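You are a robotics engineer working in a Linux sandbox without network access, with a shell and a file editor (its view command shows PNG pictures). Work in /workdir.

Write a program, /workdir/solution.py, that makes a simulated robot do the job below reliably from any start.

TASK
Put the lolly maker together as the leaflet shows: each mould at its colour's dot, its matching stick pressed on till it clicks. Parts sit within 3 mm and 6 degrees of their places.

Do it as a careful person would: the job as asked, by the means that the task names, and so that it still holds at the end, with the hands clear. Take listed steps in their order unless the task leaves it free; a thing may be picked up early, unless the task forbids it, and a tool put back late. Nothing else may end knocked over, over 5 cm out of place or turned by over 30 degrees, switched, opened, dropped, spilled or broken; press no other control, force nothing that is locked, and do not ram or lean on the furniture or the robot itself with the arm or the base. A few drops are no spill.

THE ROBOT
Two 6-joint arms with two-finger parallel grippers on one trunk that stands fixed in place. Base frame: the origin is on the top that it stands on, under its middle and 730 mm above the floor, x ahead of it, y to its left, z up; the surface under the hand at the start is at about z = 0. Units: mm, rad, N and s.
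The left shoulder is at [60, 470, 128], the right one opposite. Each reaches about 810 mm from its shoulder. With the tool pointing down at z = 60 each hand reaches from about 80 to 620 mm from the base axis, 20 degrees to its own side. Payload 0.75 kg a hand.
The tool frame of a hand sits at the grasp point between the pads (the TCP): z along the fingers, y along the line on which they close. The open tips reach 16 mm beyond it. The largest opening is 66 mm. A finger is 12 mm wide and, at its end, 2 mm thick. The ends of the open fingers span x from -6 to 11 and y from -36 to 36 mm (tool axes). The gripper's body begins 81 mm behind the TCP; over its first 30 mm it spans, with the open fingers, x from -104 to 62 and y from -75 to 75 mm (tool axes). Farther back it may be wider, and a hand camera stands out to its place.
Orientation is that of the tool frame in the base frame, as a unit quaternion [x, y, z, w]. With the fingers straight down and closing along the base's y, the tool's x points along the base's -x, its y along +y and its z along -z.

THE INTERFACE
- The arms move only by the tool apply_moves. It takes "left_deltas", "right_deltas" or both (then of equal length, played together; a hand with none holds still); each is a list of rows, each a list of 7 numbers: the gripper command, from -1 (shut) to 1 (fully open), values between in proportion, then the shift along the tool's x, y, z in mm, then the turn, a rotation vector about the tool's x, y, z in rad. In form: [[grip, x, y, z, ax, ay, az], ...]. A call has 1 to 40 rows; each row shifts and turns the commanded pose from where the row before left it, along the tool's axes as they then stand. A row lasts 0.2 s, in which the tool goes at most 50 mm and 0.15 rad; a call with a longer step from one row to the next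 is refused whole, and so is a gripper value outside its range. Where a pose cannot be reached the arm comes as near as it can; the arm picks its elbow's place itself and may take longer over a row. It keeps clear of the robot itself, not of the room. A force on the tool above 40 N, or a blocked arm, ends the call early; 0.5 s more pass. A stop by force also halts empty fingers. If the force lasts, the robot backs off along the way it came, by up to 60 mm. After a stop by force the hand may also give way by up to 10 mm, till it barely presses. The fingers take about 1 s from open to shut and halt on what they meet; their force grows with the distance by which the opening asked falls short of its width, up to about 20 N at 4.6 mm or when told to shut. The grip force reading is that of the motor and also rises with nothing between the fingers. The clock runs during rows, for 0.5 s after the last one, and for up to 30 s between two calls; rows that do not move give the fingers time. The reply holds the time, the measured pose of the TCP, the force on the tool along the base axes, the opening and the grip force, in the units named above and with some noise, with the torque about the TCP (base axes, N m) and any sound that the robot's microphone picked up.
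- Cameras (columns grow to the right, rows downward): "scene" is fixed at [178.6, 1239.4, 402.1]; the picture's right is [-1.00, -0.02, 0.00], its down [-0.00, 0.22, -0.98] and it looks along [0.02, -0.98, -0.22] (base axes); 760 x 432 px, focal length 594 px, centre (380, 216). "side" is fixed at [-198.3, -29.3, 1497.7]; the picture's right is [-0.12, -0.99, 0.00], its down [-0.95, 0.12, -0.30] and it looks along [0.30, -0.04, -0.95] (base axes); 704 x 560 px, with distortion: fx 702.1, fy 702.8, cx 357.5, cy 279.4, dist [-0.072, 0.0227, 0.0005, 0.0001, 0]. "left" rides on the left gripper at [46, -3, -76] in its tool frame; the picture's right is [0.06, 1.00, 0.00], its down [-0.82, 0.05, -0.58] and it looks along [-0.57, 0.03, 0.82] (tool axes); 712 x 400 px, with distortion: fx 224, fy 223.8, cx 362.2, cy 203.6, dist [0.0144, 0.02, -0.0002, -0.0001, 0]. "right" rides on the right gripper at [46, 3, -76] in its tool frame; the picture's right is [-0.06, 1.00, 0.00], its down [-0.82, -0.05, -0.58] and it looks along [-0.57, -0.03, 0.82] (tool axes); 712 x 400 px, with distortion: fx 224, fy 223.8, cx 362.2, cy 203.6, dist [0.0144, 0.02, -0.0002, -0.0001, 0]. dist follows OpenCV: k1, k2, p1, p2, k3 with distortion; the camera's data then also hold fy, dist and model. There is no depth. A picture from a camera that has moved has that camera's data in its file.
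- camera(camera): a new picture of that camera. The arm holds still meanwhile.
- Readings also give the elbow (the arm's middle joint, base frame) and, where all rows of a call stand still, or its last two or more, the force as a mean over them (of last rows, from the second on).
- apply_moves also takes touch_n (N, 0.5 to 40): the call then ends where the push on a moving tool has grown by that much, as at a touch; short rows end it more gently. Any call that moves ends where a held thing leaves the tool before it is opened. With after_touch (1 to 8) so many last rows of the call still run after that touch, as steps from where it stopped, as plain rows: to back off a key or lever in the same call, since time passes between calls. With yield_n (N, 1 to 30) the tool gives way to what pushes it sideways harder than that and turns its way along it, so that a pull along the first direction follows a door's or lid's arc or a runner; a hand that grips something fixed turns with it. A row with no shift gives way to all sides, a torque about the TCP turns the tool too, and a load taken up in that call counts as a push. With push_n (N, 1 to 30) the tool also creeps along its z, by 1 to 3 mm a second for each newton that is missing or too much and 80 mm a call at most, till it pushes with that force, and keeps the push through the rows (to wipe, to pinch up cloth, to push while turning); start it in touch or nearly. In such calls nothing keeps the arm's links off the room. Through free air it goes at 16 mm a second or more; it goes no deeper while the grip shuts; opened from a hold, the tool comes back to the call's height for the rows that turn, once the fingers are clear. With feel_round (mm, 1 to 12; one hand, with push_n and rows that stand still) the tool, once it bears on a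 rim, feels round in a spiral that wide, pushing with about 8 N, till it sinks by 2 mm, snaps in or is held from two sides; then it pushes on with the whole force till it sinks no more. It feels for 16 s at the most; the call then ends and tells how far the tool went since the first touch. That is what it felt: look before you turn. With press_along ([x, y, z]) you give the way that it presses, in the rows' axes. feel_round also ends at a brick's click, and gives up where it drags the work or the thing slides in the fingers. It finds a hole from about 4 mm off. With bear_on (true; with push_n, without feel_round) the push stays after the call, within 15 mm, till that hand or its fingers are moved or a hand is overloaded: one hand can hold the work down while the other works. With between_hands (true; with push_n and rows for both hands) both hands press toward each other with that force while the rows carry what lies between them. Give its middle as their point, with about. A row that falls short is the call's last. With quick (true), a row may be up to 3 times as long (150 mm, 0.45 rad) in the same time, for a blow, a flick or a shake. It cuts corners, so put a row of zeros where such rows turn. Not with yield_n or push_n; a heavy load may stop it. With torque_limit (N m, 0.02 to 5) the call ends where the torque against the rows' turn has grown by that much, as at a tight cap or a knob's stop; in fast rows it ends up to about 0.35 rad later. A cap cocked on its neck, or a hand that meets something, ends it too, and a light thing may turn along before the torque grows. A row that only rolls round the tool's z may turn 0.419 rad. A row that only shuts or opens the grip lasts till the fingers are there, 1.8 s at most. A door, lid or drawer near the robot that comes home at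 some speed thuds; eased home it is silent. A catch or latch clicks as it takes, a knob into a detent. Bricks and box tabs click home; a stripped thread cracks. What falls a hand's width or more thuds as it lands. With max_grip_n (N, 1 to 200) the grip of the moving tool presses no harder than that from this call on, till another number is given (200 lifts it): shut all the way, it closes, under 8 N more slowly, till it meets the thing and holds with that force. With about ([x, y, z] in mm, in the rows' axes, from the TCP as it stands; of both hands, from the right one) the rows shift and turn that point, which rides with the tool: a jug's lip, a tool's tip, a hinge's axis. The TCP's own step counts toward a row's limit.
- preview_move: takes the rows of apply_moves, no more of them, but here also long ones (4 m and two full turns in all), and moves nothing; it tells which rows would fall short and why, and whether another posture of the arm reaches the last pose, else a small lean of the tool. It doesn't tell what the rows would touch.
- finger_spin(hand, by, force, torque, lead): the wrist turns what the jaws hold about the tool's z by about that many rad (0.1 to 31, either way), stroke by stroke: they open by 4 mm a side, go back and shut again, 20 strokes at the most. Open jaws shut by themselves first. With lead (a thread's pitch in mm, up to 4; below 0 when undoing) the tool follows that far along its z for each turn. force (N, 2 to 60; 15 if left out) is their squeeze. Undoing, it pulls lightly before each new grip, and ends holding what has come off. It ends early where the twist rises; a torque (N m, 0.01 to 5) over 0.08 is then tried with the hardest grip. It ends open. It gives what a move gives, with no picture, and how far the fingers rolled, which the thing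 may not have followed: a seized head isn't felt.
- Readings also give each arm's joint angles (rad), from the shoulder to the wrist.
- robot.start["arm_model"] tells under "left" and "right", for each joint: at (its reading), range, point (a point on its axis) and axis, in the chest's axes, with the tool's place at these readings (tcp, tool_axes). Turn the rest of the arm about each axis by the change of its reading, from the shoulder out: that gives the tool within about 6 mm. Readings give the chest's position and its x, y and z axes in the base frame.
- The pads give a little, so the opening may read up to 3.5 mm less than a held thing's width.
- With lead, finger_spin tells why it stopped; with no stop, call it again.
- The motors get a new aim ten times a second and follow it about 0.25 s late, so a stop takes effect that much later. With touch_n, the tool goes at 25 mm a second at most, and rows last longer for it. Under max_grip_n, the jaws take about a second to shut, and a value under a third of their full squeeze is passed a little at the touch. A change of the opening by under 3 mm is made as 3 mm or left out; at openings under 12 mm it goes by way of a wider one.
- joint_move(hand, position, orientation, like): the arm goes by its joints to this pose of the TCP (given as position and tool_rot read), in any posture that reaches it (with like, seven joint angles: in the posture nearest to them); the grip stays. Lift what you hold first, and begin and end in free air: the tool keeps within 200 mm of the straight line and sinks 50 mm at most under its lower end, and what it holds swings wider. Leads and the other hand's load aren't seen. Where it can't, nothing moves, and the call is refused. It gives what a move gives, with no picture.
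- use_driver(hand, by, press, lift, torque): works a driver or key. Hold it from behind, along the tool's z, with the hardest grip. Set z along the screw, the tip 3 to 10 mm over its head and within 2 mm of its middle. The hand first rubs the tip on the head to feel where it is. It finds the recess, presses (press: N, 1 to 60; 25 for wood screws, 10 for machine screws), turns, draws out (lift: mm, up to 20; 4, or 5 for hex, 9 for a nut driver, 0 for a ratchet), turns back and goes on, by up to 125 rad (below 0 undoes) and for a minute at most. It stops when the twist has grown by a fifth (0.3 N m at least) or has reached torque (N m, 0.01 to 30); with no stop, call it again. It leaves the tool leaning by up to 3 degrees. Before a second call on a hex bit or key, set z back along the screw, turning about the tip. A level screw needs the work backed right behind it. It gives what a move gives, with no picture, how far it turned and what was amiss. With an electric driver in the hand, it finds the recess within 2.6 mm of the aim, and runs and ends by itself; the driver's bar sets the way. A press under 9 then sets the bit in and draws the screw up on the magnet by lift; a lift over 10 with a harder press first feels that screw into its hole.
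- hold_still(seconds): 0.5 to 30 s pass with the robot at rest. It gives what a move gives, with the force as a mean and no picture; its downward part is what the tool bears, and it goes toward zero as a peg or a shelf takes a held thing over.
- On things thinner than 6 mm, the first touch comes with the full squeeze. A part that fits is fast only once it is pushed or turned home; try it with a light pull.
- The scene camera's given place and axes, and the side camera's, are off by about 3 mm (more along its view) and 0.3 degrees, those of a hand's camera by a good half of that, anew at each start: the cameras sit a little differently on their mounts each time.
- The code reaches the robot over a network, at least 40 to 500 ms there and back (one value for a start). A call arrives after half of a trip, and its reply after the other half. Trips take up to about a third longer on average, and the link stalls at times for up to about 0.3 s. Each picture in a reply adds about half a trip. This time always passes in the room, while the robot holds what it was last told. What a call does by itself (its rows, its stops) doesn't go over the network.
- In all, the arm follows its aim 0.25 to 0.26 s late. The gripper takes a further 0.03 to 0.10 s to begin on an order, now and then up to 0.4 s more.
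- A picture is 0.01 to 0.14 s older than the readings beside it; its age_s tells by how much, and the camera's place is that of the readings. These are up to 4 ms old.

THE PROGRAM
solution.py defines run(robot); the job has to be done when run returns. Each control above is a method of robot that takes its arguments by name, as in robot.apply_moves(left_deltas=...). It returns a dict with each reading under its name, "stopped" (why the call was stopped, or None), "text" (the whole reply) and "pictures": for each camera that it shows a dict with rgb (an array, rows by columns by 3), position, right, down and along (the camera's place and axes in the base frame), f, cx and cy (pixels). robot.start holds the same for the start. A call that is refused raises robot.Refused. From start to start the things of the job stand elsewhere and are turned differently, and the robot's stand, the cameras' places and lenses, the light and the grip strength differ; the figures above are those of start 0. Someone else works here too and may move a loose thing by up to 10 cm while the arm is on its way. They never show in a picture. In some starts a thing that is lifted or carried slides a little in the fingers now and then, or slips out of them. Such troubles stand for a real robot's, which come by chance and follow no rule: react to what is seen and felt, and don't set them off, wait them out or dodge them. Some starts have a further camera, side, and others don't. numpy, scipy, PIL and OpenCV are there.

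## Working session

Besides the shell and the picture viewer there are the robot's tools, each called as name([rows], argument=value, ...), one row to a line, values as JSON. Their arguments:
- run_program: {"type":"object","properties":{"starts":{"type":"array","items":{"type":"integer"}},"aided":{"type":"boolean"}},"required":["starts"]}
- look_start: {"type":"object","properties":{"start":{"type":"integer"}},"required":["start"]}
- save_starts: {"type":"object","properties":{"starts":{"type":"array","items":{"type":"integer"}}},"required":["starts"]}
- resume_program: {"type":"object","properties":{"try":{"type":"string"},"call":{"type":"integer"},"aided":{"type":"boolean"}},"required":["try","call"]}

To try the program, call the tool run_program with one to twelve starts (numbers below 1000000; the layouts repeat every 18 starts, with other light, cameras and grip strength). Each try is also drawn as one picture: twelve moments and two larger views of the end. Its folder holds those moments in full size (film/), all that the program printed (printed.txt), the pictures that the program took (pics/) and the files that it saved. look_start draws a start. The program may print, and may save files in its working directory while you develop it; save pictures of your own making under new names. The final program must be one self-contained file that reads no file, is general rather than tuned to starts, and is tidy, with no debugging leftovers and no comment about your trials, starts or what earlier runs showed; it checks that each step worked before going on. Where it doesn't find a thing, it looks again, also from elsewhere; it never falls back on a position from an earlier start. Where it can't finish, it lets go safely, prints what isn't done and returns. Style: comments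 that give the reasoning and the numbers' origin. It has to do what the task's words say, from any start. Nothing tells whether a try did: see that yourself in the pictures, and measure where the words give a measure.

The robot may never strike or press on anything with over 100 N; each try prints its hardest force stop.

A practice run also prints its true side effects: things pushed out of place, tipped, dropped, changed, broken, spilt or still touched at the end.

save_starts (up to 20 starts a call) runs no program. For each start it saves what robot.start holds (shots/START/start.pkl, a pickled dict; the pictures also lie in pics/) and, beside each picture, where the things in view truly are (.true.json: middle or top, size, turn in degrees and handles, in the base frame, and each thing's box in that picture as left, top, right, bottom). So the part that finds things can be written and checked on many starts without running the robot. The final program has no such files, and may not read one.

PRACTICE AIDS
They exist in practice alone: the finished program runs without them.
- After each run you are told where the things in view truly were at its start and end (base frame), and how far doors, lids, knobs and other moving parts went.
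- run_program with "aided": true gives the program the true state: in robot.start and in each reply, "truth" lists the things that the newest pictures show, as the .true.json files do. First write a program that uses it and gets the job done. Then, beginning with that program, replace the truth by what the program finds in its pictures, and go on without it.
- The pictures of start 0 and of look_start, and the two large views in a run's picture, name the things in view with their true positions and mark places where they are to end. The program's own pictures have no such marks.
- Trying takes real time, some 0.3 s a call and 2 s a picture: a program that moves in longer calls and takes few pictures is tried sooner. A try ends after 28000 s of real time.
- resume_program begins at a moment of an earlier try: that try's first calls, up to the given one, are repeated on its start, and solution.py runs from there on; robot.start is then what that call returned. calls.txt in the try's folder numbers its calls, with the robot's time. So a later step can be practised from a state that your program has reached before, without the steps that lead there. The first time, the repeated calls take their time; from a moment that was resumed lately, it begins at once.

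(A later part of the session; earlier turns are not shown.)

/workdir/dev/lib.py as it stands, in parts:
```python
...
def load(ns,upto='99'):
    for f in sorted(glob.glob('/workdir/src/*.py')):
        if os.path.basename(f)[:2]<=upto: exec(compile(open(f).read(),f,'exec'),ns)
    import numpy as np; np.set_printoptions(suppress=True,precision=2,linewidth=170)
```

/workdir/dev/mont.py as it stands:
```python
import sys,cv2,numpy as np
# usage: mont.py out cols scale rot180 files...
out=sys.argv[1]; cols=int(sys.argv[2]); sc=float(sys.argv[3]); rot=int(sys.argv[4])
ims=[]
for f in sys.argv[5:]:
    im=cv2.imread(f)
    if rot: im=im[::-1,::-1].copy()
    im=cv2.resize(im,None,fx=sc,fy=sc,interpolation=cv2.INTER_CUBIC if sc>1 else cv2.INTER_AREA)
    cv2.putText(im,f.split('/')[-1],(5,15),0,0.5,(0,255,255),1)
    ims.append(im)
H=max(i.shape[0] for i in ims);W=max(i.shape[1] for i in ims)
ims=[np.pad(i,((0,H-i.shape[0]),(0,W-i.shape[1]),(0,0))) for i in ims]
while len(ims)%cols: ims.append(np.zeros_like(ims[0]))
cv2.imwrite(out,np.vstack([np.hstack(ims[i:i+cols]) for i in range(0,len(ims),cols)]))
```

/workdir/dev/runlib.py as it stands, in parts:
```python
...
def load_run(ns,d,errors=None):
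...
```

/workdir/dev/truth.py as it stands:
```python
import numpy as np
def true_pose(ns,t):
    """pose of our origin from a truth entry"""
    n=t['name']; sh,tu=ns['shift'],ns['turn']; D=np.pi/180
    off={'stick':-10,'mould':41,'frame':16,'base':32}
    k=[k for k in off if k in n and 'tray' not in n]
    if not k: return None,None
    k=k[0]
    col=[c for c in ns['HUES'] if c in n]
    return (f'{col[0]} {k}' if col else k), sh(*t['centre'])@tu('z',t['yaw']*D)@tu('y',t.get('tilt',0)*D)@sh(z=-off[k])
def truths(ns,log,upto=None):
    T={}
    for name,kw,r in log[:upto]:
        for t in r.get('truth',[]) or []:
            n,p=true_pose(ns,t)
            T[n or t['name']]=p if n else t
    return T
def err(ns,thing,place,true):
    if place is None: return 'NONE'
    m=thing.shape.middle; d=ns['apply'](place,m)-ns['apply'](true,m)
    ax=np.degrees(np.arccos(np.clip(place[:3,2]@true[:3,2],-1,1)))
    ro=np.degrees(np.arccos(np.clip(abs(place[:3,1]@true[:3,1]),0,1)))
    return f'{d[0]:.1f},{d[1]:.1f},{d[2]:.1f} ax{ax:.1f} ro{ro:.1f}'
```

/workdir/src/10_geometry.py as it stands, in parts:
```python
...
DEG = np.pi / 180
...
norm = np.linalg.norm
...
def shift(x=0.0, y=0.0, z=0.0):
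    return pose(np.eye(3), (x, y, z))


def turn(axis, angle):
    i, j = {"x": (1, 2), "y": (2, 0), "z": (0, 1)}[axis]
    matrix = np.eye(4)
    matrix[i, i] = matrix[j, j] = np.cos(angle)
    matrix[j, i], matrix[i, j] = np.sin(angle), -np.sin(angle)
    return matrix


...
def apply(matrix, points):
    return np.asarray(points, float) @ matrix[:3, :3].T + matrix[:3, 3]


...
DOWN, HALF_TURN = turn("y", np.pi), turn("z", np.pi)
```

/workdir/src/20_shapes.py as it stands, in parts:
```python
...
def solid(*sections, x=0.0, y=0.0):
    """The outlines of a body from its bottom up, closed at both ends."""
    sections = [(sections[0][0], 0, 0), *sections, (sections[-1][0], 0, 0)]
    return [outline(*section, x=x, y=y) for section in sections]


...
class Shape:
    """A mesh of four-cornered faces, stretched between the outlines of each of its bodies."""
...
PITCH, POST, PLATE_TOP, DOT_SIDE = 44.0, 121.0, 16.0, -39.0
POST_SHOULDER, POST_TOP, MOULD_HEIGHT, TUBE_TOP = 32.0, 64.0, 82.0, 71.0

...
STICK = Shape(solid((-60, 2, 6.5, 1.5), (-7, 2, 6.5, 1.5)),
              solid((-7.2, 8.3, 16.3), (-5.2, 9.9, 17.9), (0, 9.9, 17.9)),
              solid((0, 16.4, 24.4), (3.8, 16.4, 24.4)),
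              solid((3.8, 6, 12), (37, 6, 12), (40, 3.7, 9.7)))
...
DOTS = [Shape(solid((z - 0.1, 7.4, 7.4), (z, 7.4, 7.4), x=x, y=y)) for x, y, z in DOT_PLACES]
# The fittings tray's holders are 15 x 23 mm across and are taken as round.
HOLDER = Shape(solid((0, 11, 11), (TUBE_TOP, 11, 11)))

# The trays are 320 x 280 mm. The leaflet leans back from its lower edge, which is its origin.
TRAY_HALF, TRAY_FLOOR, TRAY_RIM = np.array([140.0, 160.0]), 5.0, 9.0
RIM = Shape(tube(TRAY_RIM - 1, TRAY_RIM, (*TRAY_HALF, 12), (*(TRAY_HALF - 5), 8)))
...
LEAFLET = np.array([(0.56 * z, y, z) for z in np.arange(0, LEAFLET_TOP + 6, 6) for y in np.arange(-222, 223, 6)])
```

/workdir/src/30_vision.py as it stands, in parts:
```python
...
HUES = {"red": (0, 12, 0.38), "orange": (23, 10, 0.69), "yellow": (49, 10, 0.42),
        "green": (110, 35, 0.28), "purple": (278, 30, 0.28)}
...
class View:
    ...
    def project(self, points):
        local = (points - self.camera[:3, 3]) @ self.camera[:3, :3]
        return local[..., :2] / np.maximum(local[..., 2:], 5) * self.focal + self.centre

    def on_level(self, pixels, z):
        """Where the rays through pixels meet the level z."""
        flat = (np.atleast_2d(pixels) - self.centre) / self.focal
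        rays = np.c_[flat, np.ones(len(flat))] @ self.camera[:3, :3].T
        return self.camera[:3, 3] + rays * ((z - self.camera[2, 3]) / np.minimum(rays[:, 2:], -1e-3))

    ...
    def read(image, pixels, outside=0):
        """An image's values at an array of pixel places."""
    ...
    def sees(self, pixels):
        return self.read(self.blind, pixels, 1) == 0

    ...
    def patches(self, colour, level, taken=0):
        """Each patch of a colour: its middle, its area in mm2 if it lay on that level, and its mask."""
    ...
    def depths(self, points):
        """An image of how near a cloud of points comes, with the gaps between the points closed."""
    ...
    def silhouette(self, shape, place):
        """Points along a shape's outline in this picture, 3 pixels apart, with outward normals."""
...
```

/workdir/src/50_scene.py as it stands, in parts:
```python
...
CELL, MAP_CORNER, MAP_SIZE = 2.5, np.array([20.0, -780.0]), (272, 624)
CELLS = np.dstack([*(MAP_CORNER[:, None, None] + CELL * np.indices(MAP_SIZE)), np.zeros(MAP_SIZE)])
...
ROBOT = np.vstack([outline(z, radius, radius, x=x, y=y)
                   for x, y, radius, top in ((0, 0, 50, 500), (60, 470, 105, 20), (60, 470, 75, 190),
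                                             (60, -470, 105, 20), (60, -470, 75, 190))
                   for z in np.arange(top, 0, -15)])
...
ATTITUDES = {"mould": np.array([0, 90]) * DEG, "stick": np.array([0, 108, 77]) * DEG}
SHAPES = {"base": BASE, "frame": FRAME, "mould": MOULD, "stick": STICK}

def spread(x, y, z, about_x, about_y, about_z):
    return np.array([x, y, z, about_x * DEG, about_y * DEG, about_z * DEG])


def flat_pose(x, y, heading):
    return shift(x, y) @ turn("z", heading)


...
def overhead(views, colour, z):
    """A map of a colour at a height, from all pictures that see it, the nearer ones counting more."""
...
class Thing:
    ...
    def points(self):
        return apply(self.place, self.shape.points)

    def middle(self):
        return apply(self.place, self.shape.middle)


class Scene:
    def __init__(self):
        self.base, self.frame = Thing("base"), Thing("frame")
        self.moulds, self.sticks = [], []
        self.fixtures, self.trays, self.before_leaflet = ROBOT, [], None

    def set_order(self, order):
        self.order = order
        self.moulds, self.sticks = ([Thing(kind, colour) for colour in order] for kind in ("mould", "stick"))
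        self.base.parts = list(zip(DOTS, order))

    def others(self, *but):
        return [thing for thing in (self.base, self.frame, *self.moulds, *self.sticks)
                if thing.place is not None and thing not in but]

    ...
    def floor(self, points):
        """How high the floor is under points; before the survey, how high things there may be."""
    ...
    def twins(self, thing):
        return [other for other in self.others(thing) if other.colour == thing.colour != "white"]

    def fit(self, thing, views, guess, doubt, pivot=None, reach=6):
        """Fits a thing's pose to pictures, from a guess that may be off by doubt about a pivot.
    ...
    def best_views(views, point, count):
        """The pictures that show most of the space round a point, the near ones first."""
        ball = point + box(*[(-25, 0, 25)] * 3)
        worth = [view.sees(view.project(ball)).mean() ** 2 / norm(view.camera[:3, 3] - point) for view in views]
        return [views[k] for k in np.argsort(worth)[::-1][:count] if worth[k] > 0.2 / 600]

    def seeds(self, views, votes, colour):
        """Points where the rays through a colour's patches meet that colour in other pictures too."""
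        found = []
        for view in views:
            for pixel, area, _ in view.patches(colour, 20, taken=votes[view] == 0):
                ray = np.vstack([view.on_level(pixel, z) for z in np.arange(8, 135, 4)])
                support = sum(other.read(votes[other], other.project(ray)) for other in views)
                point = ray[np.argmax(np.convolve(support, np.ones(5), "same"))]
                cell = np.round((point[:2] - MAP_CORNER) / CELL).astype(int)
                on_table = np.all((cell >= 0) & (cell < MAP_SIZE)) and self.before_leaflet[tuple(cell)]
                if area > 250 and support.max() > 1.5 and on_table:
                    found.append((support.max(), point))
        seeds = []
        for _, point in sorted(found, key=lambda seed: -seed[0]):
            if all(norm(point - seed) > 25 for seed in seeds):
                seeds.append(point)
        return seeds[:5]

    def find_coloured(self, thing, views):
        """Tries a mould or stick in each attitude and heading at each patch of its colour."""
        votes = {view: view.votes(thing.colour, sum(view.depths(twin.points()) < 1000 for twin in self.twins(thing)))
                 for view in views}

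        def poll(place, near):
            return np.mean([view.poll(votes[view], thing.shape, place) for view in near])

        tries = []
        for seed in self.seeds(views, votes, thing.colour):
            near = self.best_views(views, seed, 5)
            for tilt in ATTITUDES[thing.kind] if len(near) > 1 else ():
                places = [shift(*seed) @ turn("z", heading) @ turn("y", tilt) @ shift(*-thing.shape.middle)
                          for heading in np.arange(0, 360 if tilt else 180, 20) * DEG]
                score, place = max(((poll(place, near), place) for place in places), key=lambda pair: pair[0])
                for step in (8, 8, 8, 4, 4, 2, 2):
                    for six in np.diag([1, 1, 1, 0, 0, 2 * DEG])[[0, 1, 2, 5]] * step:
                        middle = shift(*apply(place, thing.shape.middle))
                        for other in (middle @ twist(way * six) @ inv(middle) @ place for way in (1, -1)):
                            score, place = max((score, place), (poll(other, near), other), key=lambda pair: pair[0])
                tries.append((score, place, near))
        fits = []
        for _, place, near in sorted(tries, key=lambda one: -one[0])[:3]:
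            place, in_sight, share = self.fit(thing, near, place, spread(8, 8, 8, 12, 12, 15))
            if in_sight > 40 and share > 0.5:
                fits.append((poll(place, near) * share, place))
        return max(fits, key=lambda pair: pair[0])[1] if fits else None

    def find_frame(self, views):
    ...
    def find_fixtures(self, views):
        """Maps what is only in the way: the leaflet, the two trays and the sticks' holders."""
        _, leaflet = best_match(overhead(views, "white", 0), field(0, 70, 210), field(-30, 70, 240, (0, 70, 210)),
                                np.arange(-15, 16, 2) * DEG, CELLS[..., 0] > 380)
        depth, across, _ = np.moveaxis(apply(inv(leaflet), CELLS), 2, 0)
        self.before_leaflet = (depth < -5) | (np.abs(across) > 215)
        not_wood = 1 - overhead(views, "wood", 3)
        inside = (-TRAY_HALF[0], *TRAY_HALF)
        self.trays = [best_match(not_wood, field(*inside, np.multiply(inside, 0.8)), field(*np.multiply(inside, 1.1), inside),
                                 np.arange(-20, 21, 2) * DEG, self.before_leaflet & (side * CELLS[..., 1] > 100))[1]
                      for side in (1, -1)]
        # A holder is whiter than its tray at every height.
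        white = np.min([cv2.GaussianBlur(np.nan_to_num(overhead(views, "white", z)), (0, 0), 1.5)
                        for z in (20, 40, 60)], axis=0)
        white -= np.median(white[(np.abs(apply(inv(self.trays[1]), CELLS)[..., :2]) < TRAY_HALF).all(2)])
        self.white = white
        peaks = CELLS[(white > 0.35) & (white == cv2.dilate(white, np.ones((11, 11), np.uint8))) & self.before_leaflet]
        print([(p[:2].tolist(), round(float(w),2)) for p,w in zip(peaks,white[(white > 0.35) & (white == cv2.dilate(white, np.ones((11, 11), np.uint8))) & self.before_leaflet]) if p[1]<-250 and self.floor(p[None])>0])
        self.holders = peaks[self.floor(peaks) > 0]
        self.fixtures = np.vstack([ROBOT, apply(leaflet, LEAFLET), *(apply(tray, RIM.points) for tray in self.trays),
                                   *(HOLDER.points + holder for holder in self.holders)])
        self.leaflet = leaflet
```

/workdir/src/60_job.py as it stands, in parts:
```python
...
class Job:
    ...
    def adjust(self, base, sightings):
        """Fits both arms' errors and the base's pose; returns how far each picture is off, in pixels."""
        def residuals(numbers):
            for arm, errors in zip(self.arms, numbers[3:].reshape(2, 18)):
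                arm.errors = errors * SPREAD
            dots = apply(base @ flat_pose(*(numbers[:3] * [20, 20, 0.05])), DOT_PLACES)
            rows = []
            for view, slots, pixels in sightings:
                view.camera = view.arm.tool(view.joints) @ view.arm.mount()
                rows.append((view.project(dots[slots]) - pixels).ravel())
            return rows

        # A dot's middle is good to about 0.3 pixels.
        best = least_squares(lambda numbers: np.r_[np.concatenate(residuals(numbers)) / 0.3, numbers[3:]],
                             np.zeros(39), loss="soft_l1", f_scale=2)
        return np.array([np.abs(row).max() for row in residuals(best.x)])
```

View /workdir/v/t.png

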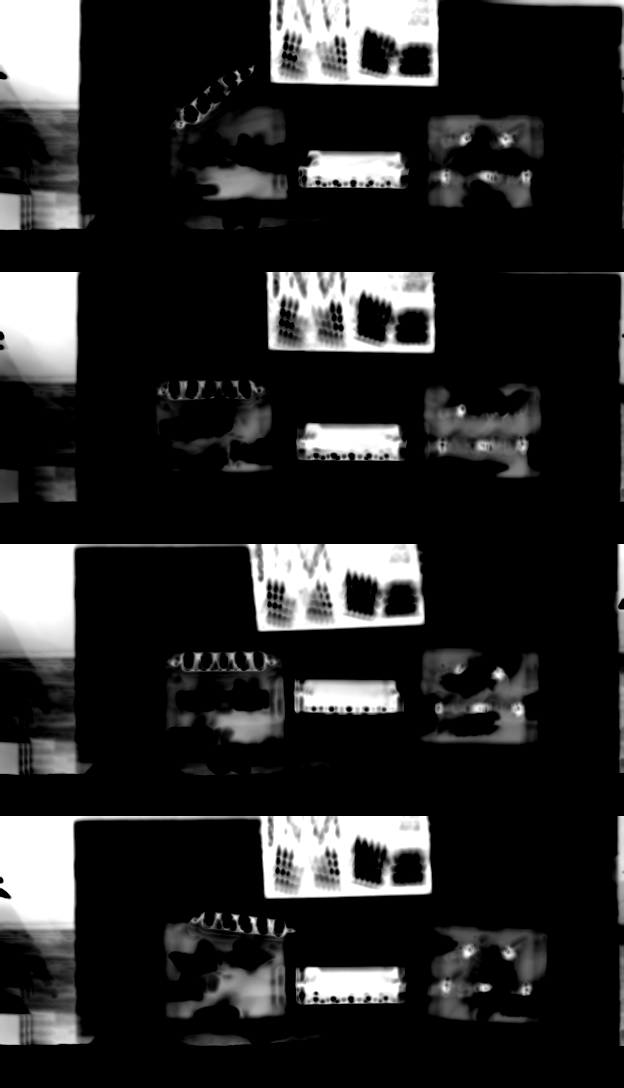

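```bash
cd /workdir && python3 - <<'EOF'
s=open('src/20_shapes.py').read()
s=s.replace("""# The fittings tray's holders are 15 x 23 mm across and are taken as round.
HOLDER = Shape(solid((0, 11, 11), (TUBE_TOP, 11, 11)))""","""# One of the holders that stand on the fittings tray, with its foot.
HOLDER = Shape(solid((5, 12, 16), (8, 12, 16), (8.1, 7.5, 11.5), (TUBE_TOP, 7.5, 11.5)))""")
open('src/20_shapes.py','w').write(s)
s=open('src/50_scene.py').read()
a=s.index("        # A holder is whiter than its tray at every height.")
s=s[:a]+'''        self.fixtures = np.vstack([ROBOT, apply(leaflet, LEAFLET), *(apply(tray, RIM.points) for tray in self.trays)])
        self.leaflet = leaflet

    def find_holders(self, views):
        # A holder is thin and white at every height.
        white = np.min([cv2.GaussianBlur(np.nan_to_num(overhead(views, "thin white", z)), (0, 0), 2)
                        for z in (20, 40, 60)], axis=0)
        peaks = CELLS[(white > 0.25) & (white == cv2.dilate(white, np.ones((11, 11), np.uint8)))]
        self.holders = []
        for peak in peaks[(self.floor(peaks) > 0) & (peaks[:, 1] < 0)]:
            holder, near = Thing("holder"), self.best_views(views, peak + [0, 0, 40], 6)
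            holder.place, in_sight, share = max(
                (self.fit(holder, near, flat_pose(*peak[:2], heading * DEG), spread(5, 5, 2, 1, 1, 30), reach=5)
                 for heading in (0, 60, 120)), key=lambda fit: fit[2])
            print('    ',peak[:2],holder.place[:3,3].round(),in_sight,round(share,2), round(float(white[tuple(np.round((peak[:2]-MAP_CORNER)/CELL).astype(int))]),2))
            if share > 0.5:
                self.holders.append(holder)

'''
s=s.replace('"stick": STICK}','"stick": STICK, "holder": HOLDER}')
open('src/50_scene.py','w').write(s)
EOF
cat > dev/p1.py <<'EOF'
import sys,time; sys.path.insert(0,'dev'); import lib,runlib,truth; lib.load(globals())
import draw
tiles=[]
for d in sys.argv[1:]:
    log,arms,views=runlib.load_run(globals(),d)
    vs=list(views.values())[-18:]
    T=truth.truths(globals(),log)
    sc=Scene(); sc.set_order(tuple(HUES)); t0=time.time()
    sc.find_fixtures(vs); print(d)
    sc.frame.place=sc.find_frame(vs)
    for th in sc.moulds+sc.sticks: th.place=sc.find_coloured(th,vs)
    print('  missing',[t.name for t in sc.moulds+sc.sticks+[sc.frame] if t.place is None])
    sc.find_holders(vs)
    c=apply(sc.trays[1],(0,0,30))
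    for v in sc.best_views(vs,c,2): tiles.append(draw.crop(globals(),v,sc.others()+sc.holders,c,130,80,2.5))
cv2.imwrite('v/t.png',np.vstack([np.hstack(tiles[i:i+2]) for i in range(0,len(tiles),2)])[...,::-1])
EOF
cat > dev/draw.py <<'EOF'
import numpy as np,cv2
def crop(ns,v,things,centre,hw,hh,sc,places=None):
    u=v.project(np.array(centre,float)).round().astype(int); u=np.clip(u,[hw,hh],v.size-[hw,hh])
    im=v.rgb[u[1]-hh:u[1]+hh,u[0]-hw:u[0]+hw]
    im=cv2.resize(im,None,fx=sc,fy=sc,interpolation=cv2.INTER_CUBIC)
    for k,t in enumerate(things):
        for shape,col in t.parts:
            _,px,_=v.silhouette(shape,t.place if places is None else places[k])
            for p in (px-(u-[hw,hh])+.5)*sc-.5: cv2.circle(im,tuple(np.round(p).astype(int).tolist()),1,(0,255,255),-1)
    return im
EOF
python3 dev/p1.py runs/008_start14 runs/008_start0 runs/008_start1 runs/008_start15
```

```text
runs/008_start14
  missing []
     [ 172.5 -425. ] [ 176. -424.   -1.] 132 0.27 0.38
     [ 255.  -537.5] [ 260. -537.   -0.] 182 0.62 0.78
     [ 255.  -332.5] [ 260. -337.   -0.] 238 0.45 0.74
     [ 260. -430.] [ 260. -436.   -0.] 169 0.54 0.95
     [ 300.  -427.5] [ 302. -428.   -0.] 141 0.06 0.51
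     [ 342.5 -490. ] [ 350. -486.   -0.] 225 0.54 0.78
     [ 345.  -382.5] [ 350. -386.   -1.] 210 0.47 0.84
runs/008_start0
  missing []
     [ 185.  -322.5] [ 182. -322.   -1.] 121 0.33 0.75
     [ 187.5 -460. ] [ 187. -462.   -0.] 93 0.45 0.77
     [ 187.5 -292.5] [ 183. -292.   -2.] 127 0.24 0.7
     [ 242.5 -297.5] [ 235. -302.    0.] 173 0.04 0.26
     [ 257.5 -325. ] [ 265. -328.    0.] 243 0.79 0.72
     [ 260. -530.] [ 267. -528.    1.] 165 0.78 0.72
     [ 265.  -422.5] [ 266. -428.    2.] 221 0.65 0.76
     [ 347.5 -490. ] [ 357. -477.    2.] 138 0.62 0.42
     [ 347.5 -465. ] [ 356. -475.    3.] 139 0.55 0.41
     [ 347.5 -372.5] [ 356. -377.    1.] 262 0.83 0.82
     [ 420.  -402.5] [ 419. -402.   -3.] 144 0.15 0.67
runs/008_start1
  missing []
     [ 212.5 -385. ] [ 208. -382.    0.] 135 0.13 0.66
     [ 212.5 -280. ] [ 209. -279.   -0.] 146 0.15 0.3
     [ 285.  -412.5] [ 288. -418.    1.] 198 0.83 0.81
     [ 287.5 -525. ] [ 286. -518.    1.] 128 0.95 0.75
     [ 287.5 -315. ] [ 289. -318.    1.] 218 0.86 0.73
     [ 302.5 -277.5] [ 303. -279.   -0.] 155 0.12 0.51
     [ 372.5 -470. ] [ 377. -469.    1.] 255 0.93 0.85
     [ 377.5 -365. ] [ 378. -369.    1.] 214 0.91 0.76
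     [ 440.  -462.5] [ 440. -463.    1.] 208 0.06 0.3
runs/008_start15
  missing ['yellow mould', 'orange stick']
     [ 180.  -417.5] [ 185. -418.   -1.] 135 0.24 0.37
     [ 185. -440.] [ 185. -438.   -2.] 120 0.23 0.38
     [ 190.  -557.5] [ 186. -555.   -0.] 95 0.12 0.46
     [ 190.  -497.5] [ 190. -497.    1.] 85 0.27 0.78
     [ 222.5 -582.5] [ 222. -581.    0.] 89 0.12 0.53
     [ 222.5 -495. ] [ 224. -498.   -1.] 110 0.14 0.46
     [ 255.  -537.5] [ 262. -538.   -1.] 185 0.86 0.84
     [ 270. -440.] [ 269. -438.   -1.] 182 0.94 0.81
     [ 272.5 -332.5] [ 275. -338.   -0.] 279 0.81 0.69
     [ 350. -495.] [ 356. -493.   -1.] 236 0.92 0.8
     [ 355.  -387.5] [ 362. -394.   -0.] 268 0.88 0.84
```

View /workdir/v/t.png

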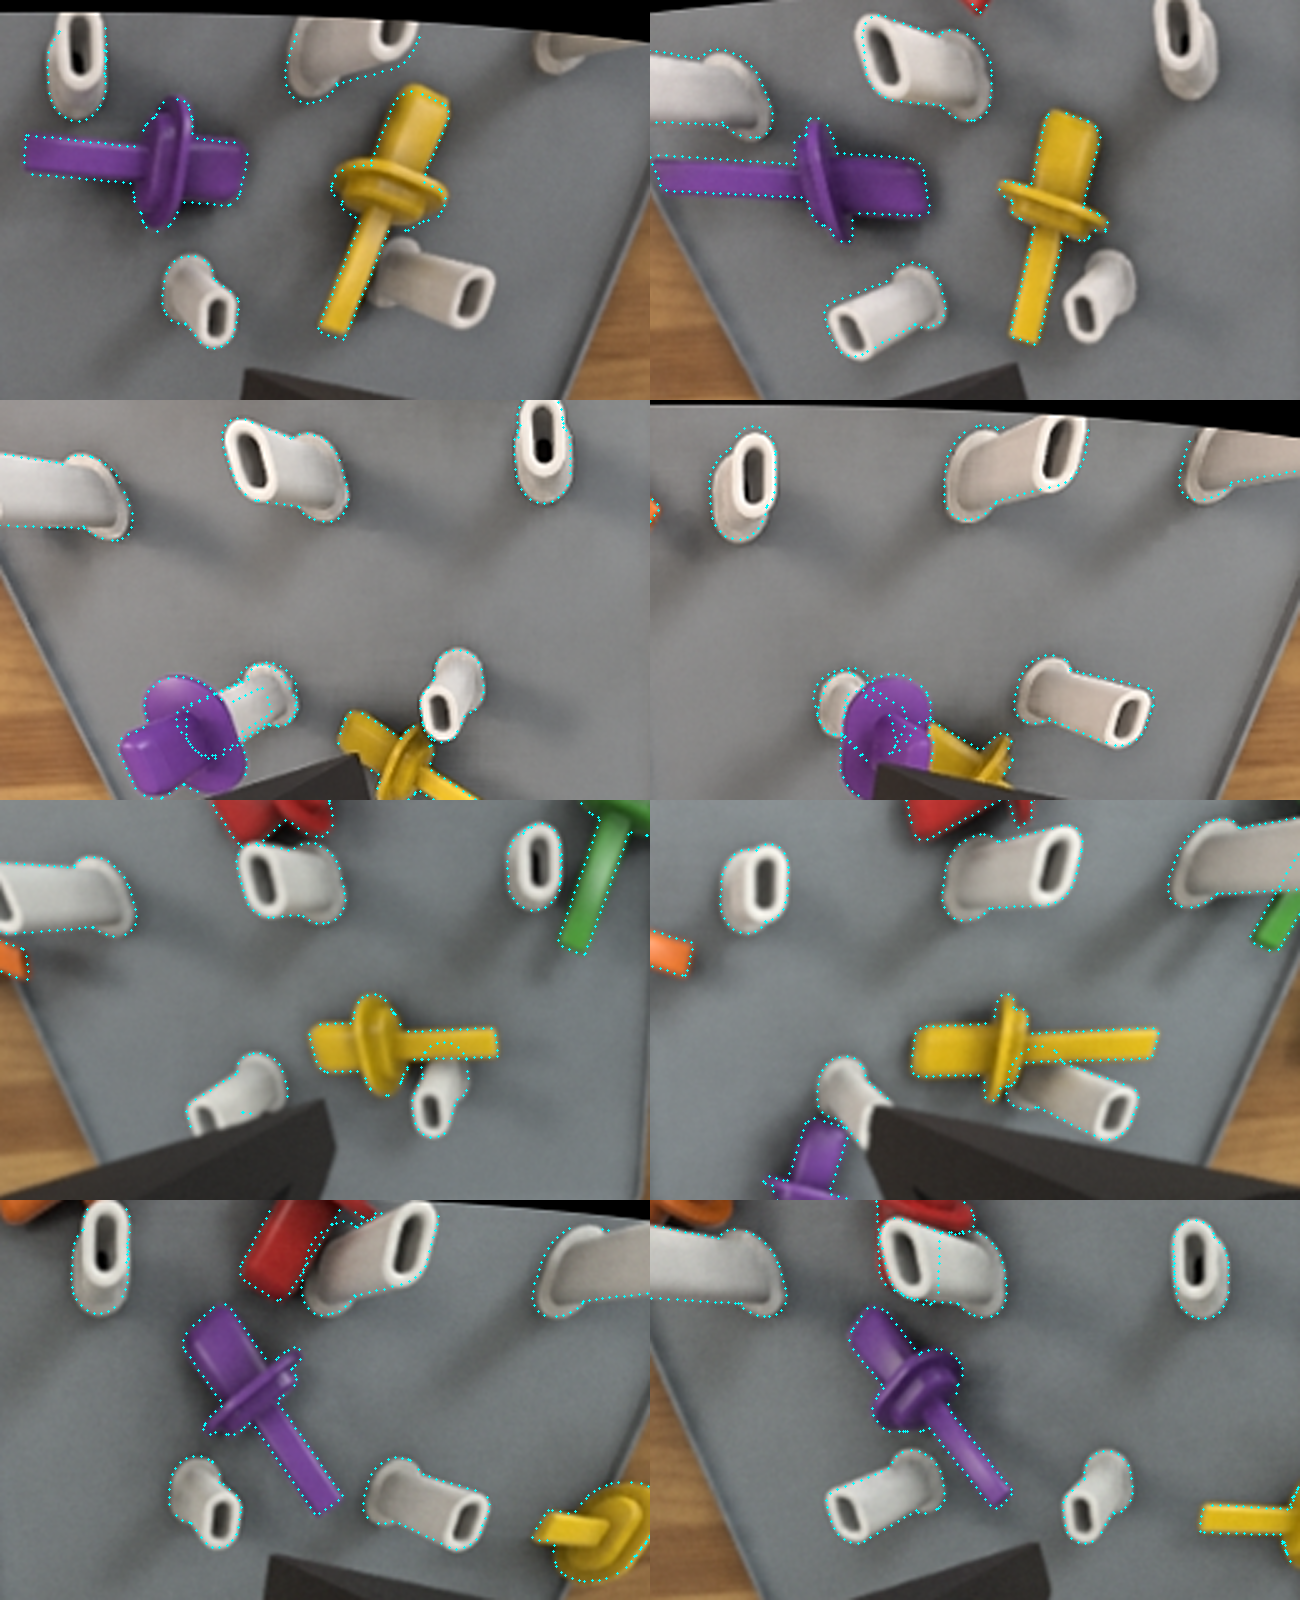

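```bash
cd /workdir && python3 - <<'EOF'
s=open('src/20_shapes.py').read()
a=s.index("# One of the holders"); b=s.index("# The trays are")
s=s[:a]+"""# The five holders for sticks that are part of the fittings tray, from that tray's middle.
HOLDERS = Shape(*[solid((5, 16, 12), (8, 16, 12), (8.1, 11.5, 7.5), (71, 11.5, 7.5), x=x, y=y)
                  for x, y in ((-45, -100), (-45, 0), (-45, 100), (45, -50), (45, 50))])
"""+s[b:]
s=s.replace("POST_SHOULDER, POST_TOP, MOULD_HEIGHT, TUBE_TOP = 32.0, 64.0, 82.0, 71.0","POST_SHOULDER, POST_TOP, MOULD_HEIGHT = 32.0, 64.0, 82.0")
open('src/20_shapes.py','w').write(s)
s=open('src/50_scene.py').read()
a=s.index("        self.fixtures = np.vstack([ROBOT, apply(leaflet, LEAFLET), *(apply(tray, RIM.points) for tray in self.trays)])")
s=s[:a]+'''        self.fixtures = np.vstack([ROBOT, apply(leaflet, LEAFLET), *(apply(tray, RIM.points) for tray in self.trays)])
        # The holders may be on either tray, either way round.
        self.holders.place, _, share = max(
            (self.fit(self.holders, self.best_views(views, tray[:3, 3], 6), tray @ way, spread(8, 8, 2, 0.5, 0.5, 3), reach=9)
             for tray in self.trays for way in (np.eye(4), HALF_TURN)), key=lambda fit: fit[2])
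        self.share = share

'''
s=s.replace('"holder": HOLDER}','"holders": HOLDERS}').replace('self.base, self.frame = Thing("base"), Thing("frame")','self.base, self.frame, self.holders = Thing("base"), Thing("frame"), Thing("holders")')
s=s.replace("(self.base, self.frame, *self.moulds, *self.sticks)","(self.base, self.frame, self.holders, *self.moulds, *self.sticks)")
open('src/50_scene.py','w').write(s)
EOF
cat > dev/p3.py <<'EOF'
import sys,time; sys.path.insert(0,'dev'); import lib,runlib,truth; lib.load(globals())
for d in sys.argv[1:]:
    log,arms,views=runlib.load_run(globals(),d)
    vs=list(views.values())[-18:]
    T=truth.truths(globals(),log)
    sc=Scene(); sc.set_order(tuple(HUES)); t0=time.time()
    sc.find_fixtures(vs); print(d,sc.holders.place[:3,3],sc.trays[1][:3,3],sc.share,time.time()-t0)
for th in sc.moulds: th.place=sc.find_coloured(th,vs)
th=sc.sticks[1]
votes = {view: view.votes(th.colour, sum(view.depths(twin.points()) < 1000 for twin in sc.twins(th))) for view in vs}
print(sc.seeds(vs,votes,'orange'), apply(T['orange stick'],STICK.middle))
for view in vs:
    for pixel, area, _ in view.patches('orange', 20, taken=votes[view] == 0):
        ray = np.vstack([view.on_level(pixel, z) for z in np.arange(8, 135, 4)])
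        support = sum(other.read(votes[other], other.project(ray)) for other in vs)
        if area>250 and ray[3,0]<400: print(view.n,int(area),ray[3],support[:12])
c=apply(T['orange stick'],STICK.middle)
print([(v.n,v.read(votes[v],v.project(c[None]))[0],v.project(c).round()) for v in vs if v.sees(v.project(c[None]))[0]])
EOF
python3 dev/p3.py runs/008_start14 runs/008_start0 runs/008_start1 runs/008_start15
```

```text
runs/008_start14 [ 305.72 -436.82   -1.  ] [ 307.5 -435.     0. ] 0.6197674418604651 1.4287173748016357
runs/008_start0 [ 311.03 -427.5     0.95] [ 312.5 -427.5    0. ] 0.681868743047831 1.3910422325134277
runs/008_start1 [ 332.56 -418.51    0.66] [ 335.  -417.5    0. ] 0.8072562358276644 1.346367359161377
runs/008_start15 [ 313.69 -440.43   -0.48] [ 317.5 -442.5    0. ] 0.8403441682600382 1.3527071475982666
[array([ 239.1, -547.8,   16. ])] [ 215.5  -542.16   22.23]
78 359 [ 239.88 -544.79   20.  ] [ 3.    3.    2.72  2.79  3.    3.    1.46  0.74 -0.67 -1.   -0.98 -0.1 ]
80 1925 [ 221.48 -539.91   20.  ] [2.   2.   2.   2.   2.   2.   2.   2.   2.   1.98 1.6  0.18]
82 1836 [ 221.68 -537.63   20.  ] [2. 2. 2. 2. 2. 2. 2. 2. 2. 2. 2. 2.]
[(80, np.float32(1.0), array([192., 128.])), (82, np.float32(1.0), array([373., 117.]))]
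```

```bash
cd /workdir && python3 - <<'EOF'
s=open('src/50_scene.py').read()
s=s.replace("found.append((support.max(), point))","found.append((support.max() * area, point))").replace("norm(point - seed) > 25","norm(point - seed) > 15").replace("return seeds[:5]","return seeds[:6]")
a=s.index("        def poll(place, near):"); b=s.index("        fits = []")
s=s[:a]+'''        def poll(place, near):
            return np.mean([view.poll(votes[view], thing.shape, place) for view in near])

        tries = []
        for seed in self.seeds(views, votes, thing.colour):
            near = self.best_views(views, seed, 5)
            for tilt in ATTITUDES[thing.kind] if len(near) > 1 else ():
                def placed(numbers):
                    return shift(*numbers[:3]) @ turn("z", numbers[3]) @ turn("y", tilt) @ shift(*-thing.shape.middle)

                best = np.r_[seed, 0]
                for step in (8, 8, 4, 4, 2):
                    # All round first, then a step each way along x, y and z.
                    turns = np.arange(0, 360, 20) if step == 8 else np.array([0, -2, 2]) * step
                    for moves in (np.outer(turns, [0, 0, 0, DEG]),
                                  *(np.outer([0, -step, step], axis) for axis in np.eye(4)[:3])):
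                        best = max(best + moves, key=lambda numbers: poll(placed(numbers), near))
                tries.append((poll(placed(best), near), placed(best), near))
'''+s[b:]
open('src/50_scene.py','w').write(s)
EOF
cat > dev/p1.py <<'EOF'
import sys,time; sys.path.insert(0,'dev'); import lib,runlib,truth; lib.load(globals())
N=int(sys.argv[1])
for d in sys.argv[2:]:
    log,arms,views=runlib.load_run(globals(),d)
    vs=list(views.values())[-N:]
    T=truth.truths(globals(),log)
    sc=Scene(); sc.set_order(tuple(HUES)); t0=time.time()
    sc.find_fixtures(vs)
    sc.frame.place=sc.find_frame(vs)
    for th in sc.moulds+sc.sticks: th.place=sc.find_coloured(th,vs)
    print(d,round(time.time()-t0),'s holders',round(sc.share,2),truth.report(globals(),[sc.frame]+sc.moulds+sc.sticks,T))
EOF
cat >> dev/truth.py <<'EOF'
def gauge(ns,things,T):
    ap=ns['apply']; ok=[t for t in things if t.place is not None and t.name in T]
    A=np.array([ap(t.place,t.shape.middle) for t in ok]); B=np.array([ap(T[t.name],t.shape.middle) for t in ok])
    s=ns['least_squares'](lambda x:(ap(ns['flat_pose'](*x),B)-A)[:,:2].ravel(),np.zeros(3),loss='cauchy')
    return ns['flat_pose'](*s.x)
def report(ns,things,T):
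    G=gauge(ns,things,T); out=[]
    for t in things:
        if t.place is None: out.append(t.name+':NONE'); continue
        true=G@T[t.name]; m=t.shape.middle; d=np.linalg.norm(ns['apply'](t.place,m)-ns['apply'](true,m))
        ax=np.degrees(np.arccos(np.clip(t.place[:3,2]@true[:3,2],-1,1))); ro=np.degrees(np.arccos(np.clip(abs(t.place[:3,1]@true[:3,1]),0,1)))
        out.append(f'{t.name[0]}{t.kind[0]}:{d:.1f}/{max(ax,ro):.0f}')
    return ' '.join(out)
EOF
python3 dev/p1.py 18 runs/008_start14 runs/008_start0 runs/008_start1 runs/008_start15
```

```text
runs/008_start14 7 s holders 0.62 ff:1.2/1 rm:0.4/1 om:1.2/3 ym:1.2/1 gm:0.7/1 pm:1.9/0 rs:0.9/2 os:0.8/1 ys:2.0/1 gs:2.1/3 ps:1.7/1
runs/008_start0 7 s holders 0.68 ff:0.9/1 rm:0.8/0 om:3.5/1 ym:1.3/2 gm:1.1/1 pm:1.5/1 rs:1.2/2 os:0.4/1 ys:1.1/1 gs:0.9/2 ps:1.4/0
runs/008_start1 7 s holders 0.81 ff:1.3/0 rm:0.4/1 om:1.0/4 ym:1.1/2 gm:0.7/1 pm:1.6/3 rs:0.8/1 os:0.3/2 ys:0.5/1 gs:1.4/1 ps:1.2/1
runs/008_start15 7 s holders 0.84 ff:0.8/0 rm:0.7/1 om:1.3/2 ym:0.9/2 gm:0.6/1 pm:1.3/1 rs:1.7/1 os:2.5/1 ys:0.8/1 gs:0.9/1 ps:1.5/3
```

```bash
cd /workdir && ls runs/004_start0/pics | grep png | tr '\n' ' '; python3 dev/mont.py v/t.png 4 0.45 1 $(ls runs/004_start0/pics/*.png | grep -v "000_" | head -16)
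```

```text
000_left.png 000_right.png 000_scene.png 000_side.png 005_right.png 006_left.png 009_right.png 010_left.png 014_right.png 015_left.png 018_right.png 020_left.png 023_right.png 024_left.png 028_right.png 029_left.png 032_right.png 033_left.png 040_left.png 045_left.png 050_left.png 055_left.png 060_left.png 065_left.png 070_left.png 075_left.png 080_left.png 085_left.png 090_left.png 095_left.png 100_left.png 105_left.png 112_right.png 117_right.png 122_right.png 126_right.png 131_right.png 136_right.png 140_right.png 145_right.png 150_right.png 154_right.png 159_right.png 164_right.png 168_right.png 174_right.png 179_right.png 183_right.png 188_right.png 192_right.png 197_right.png 201_right.png 206_right.png 
```

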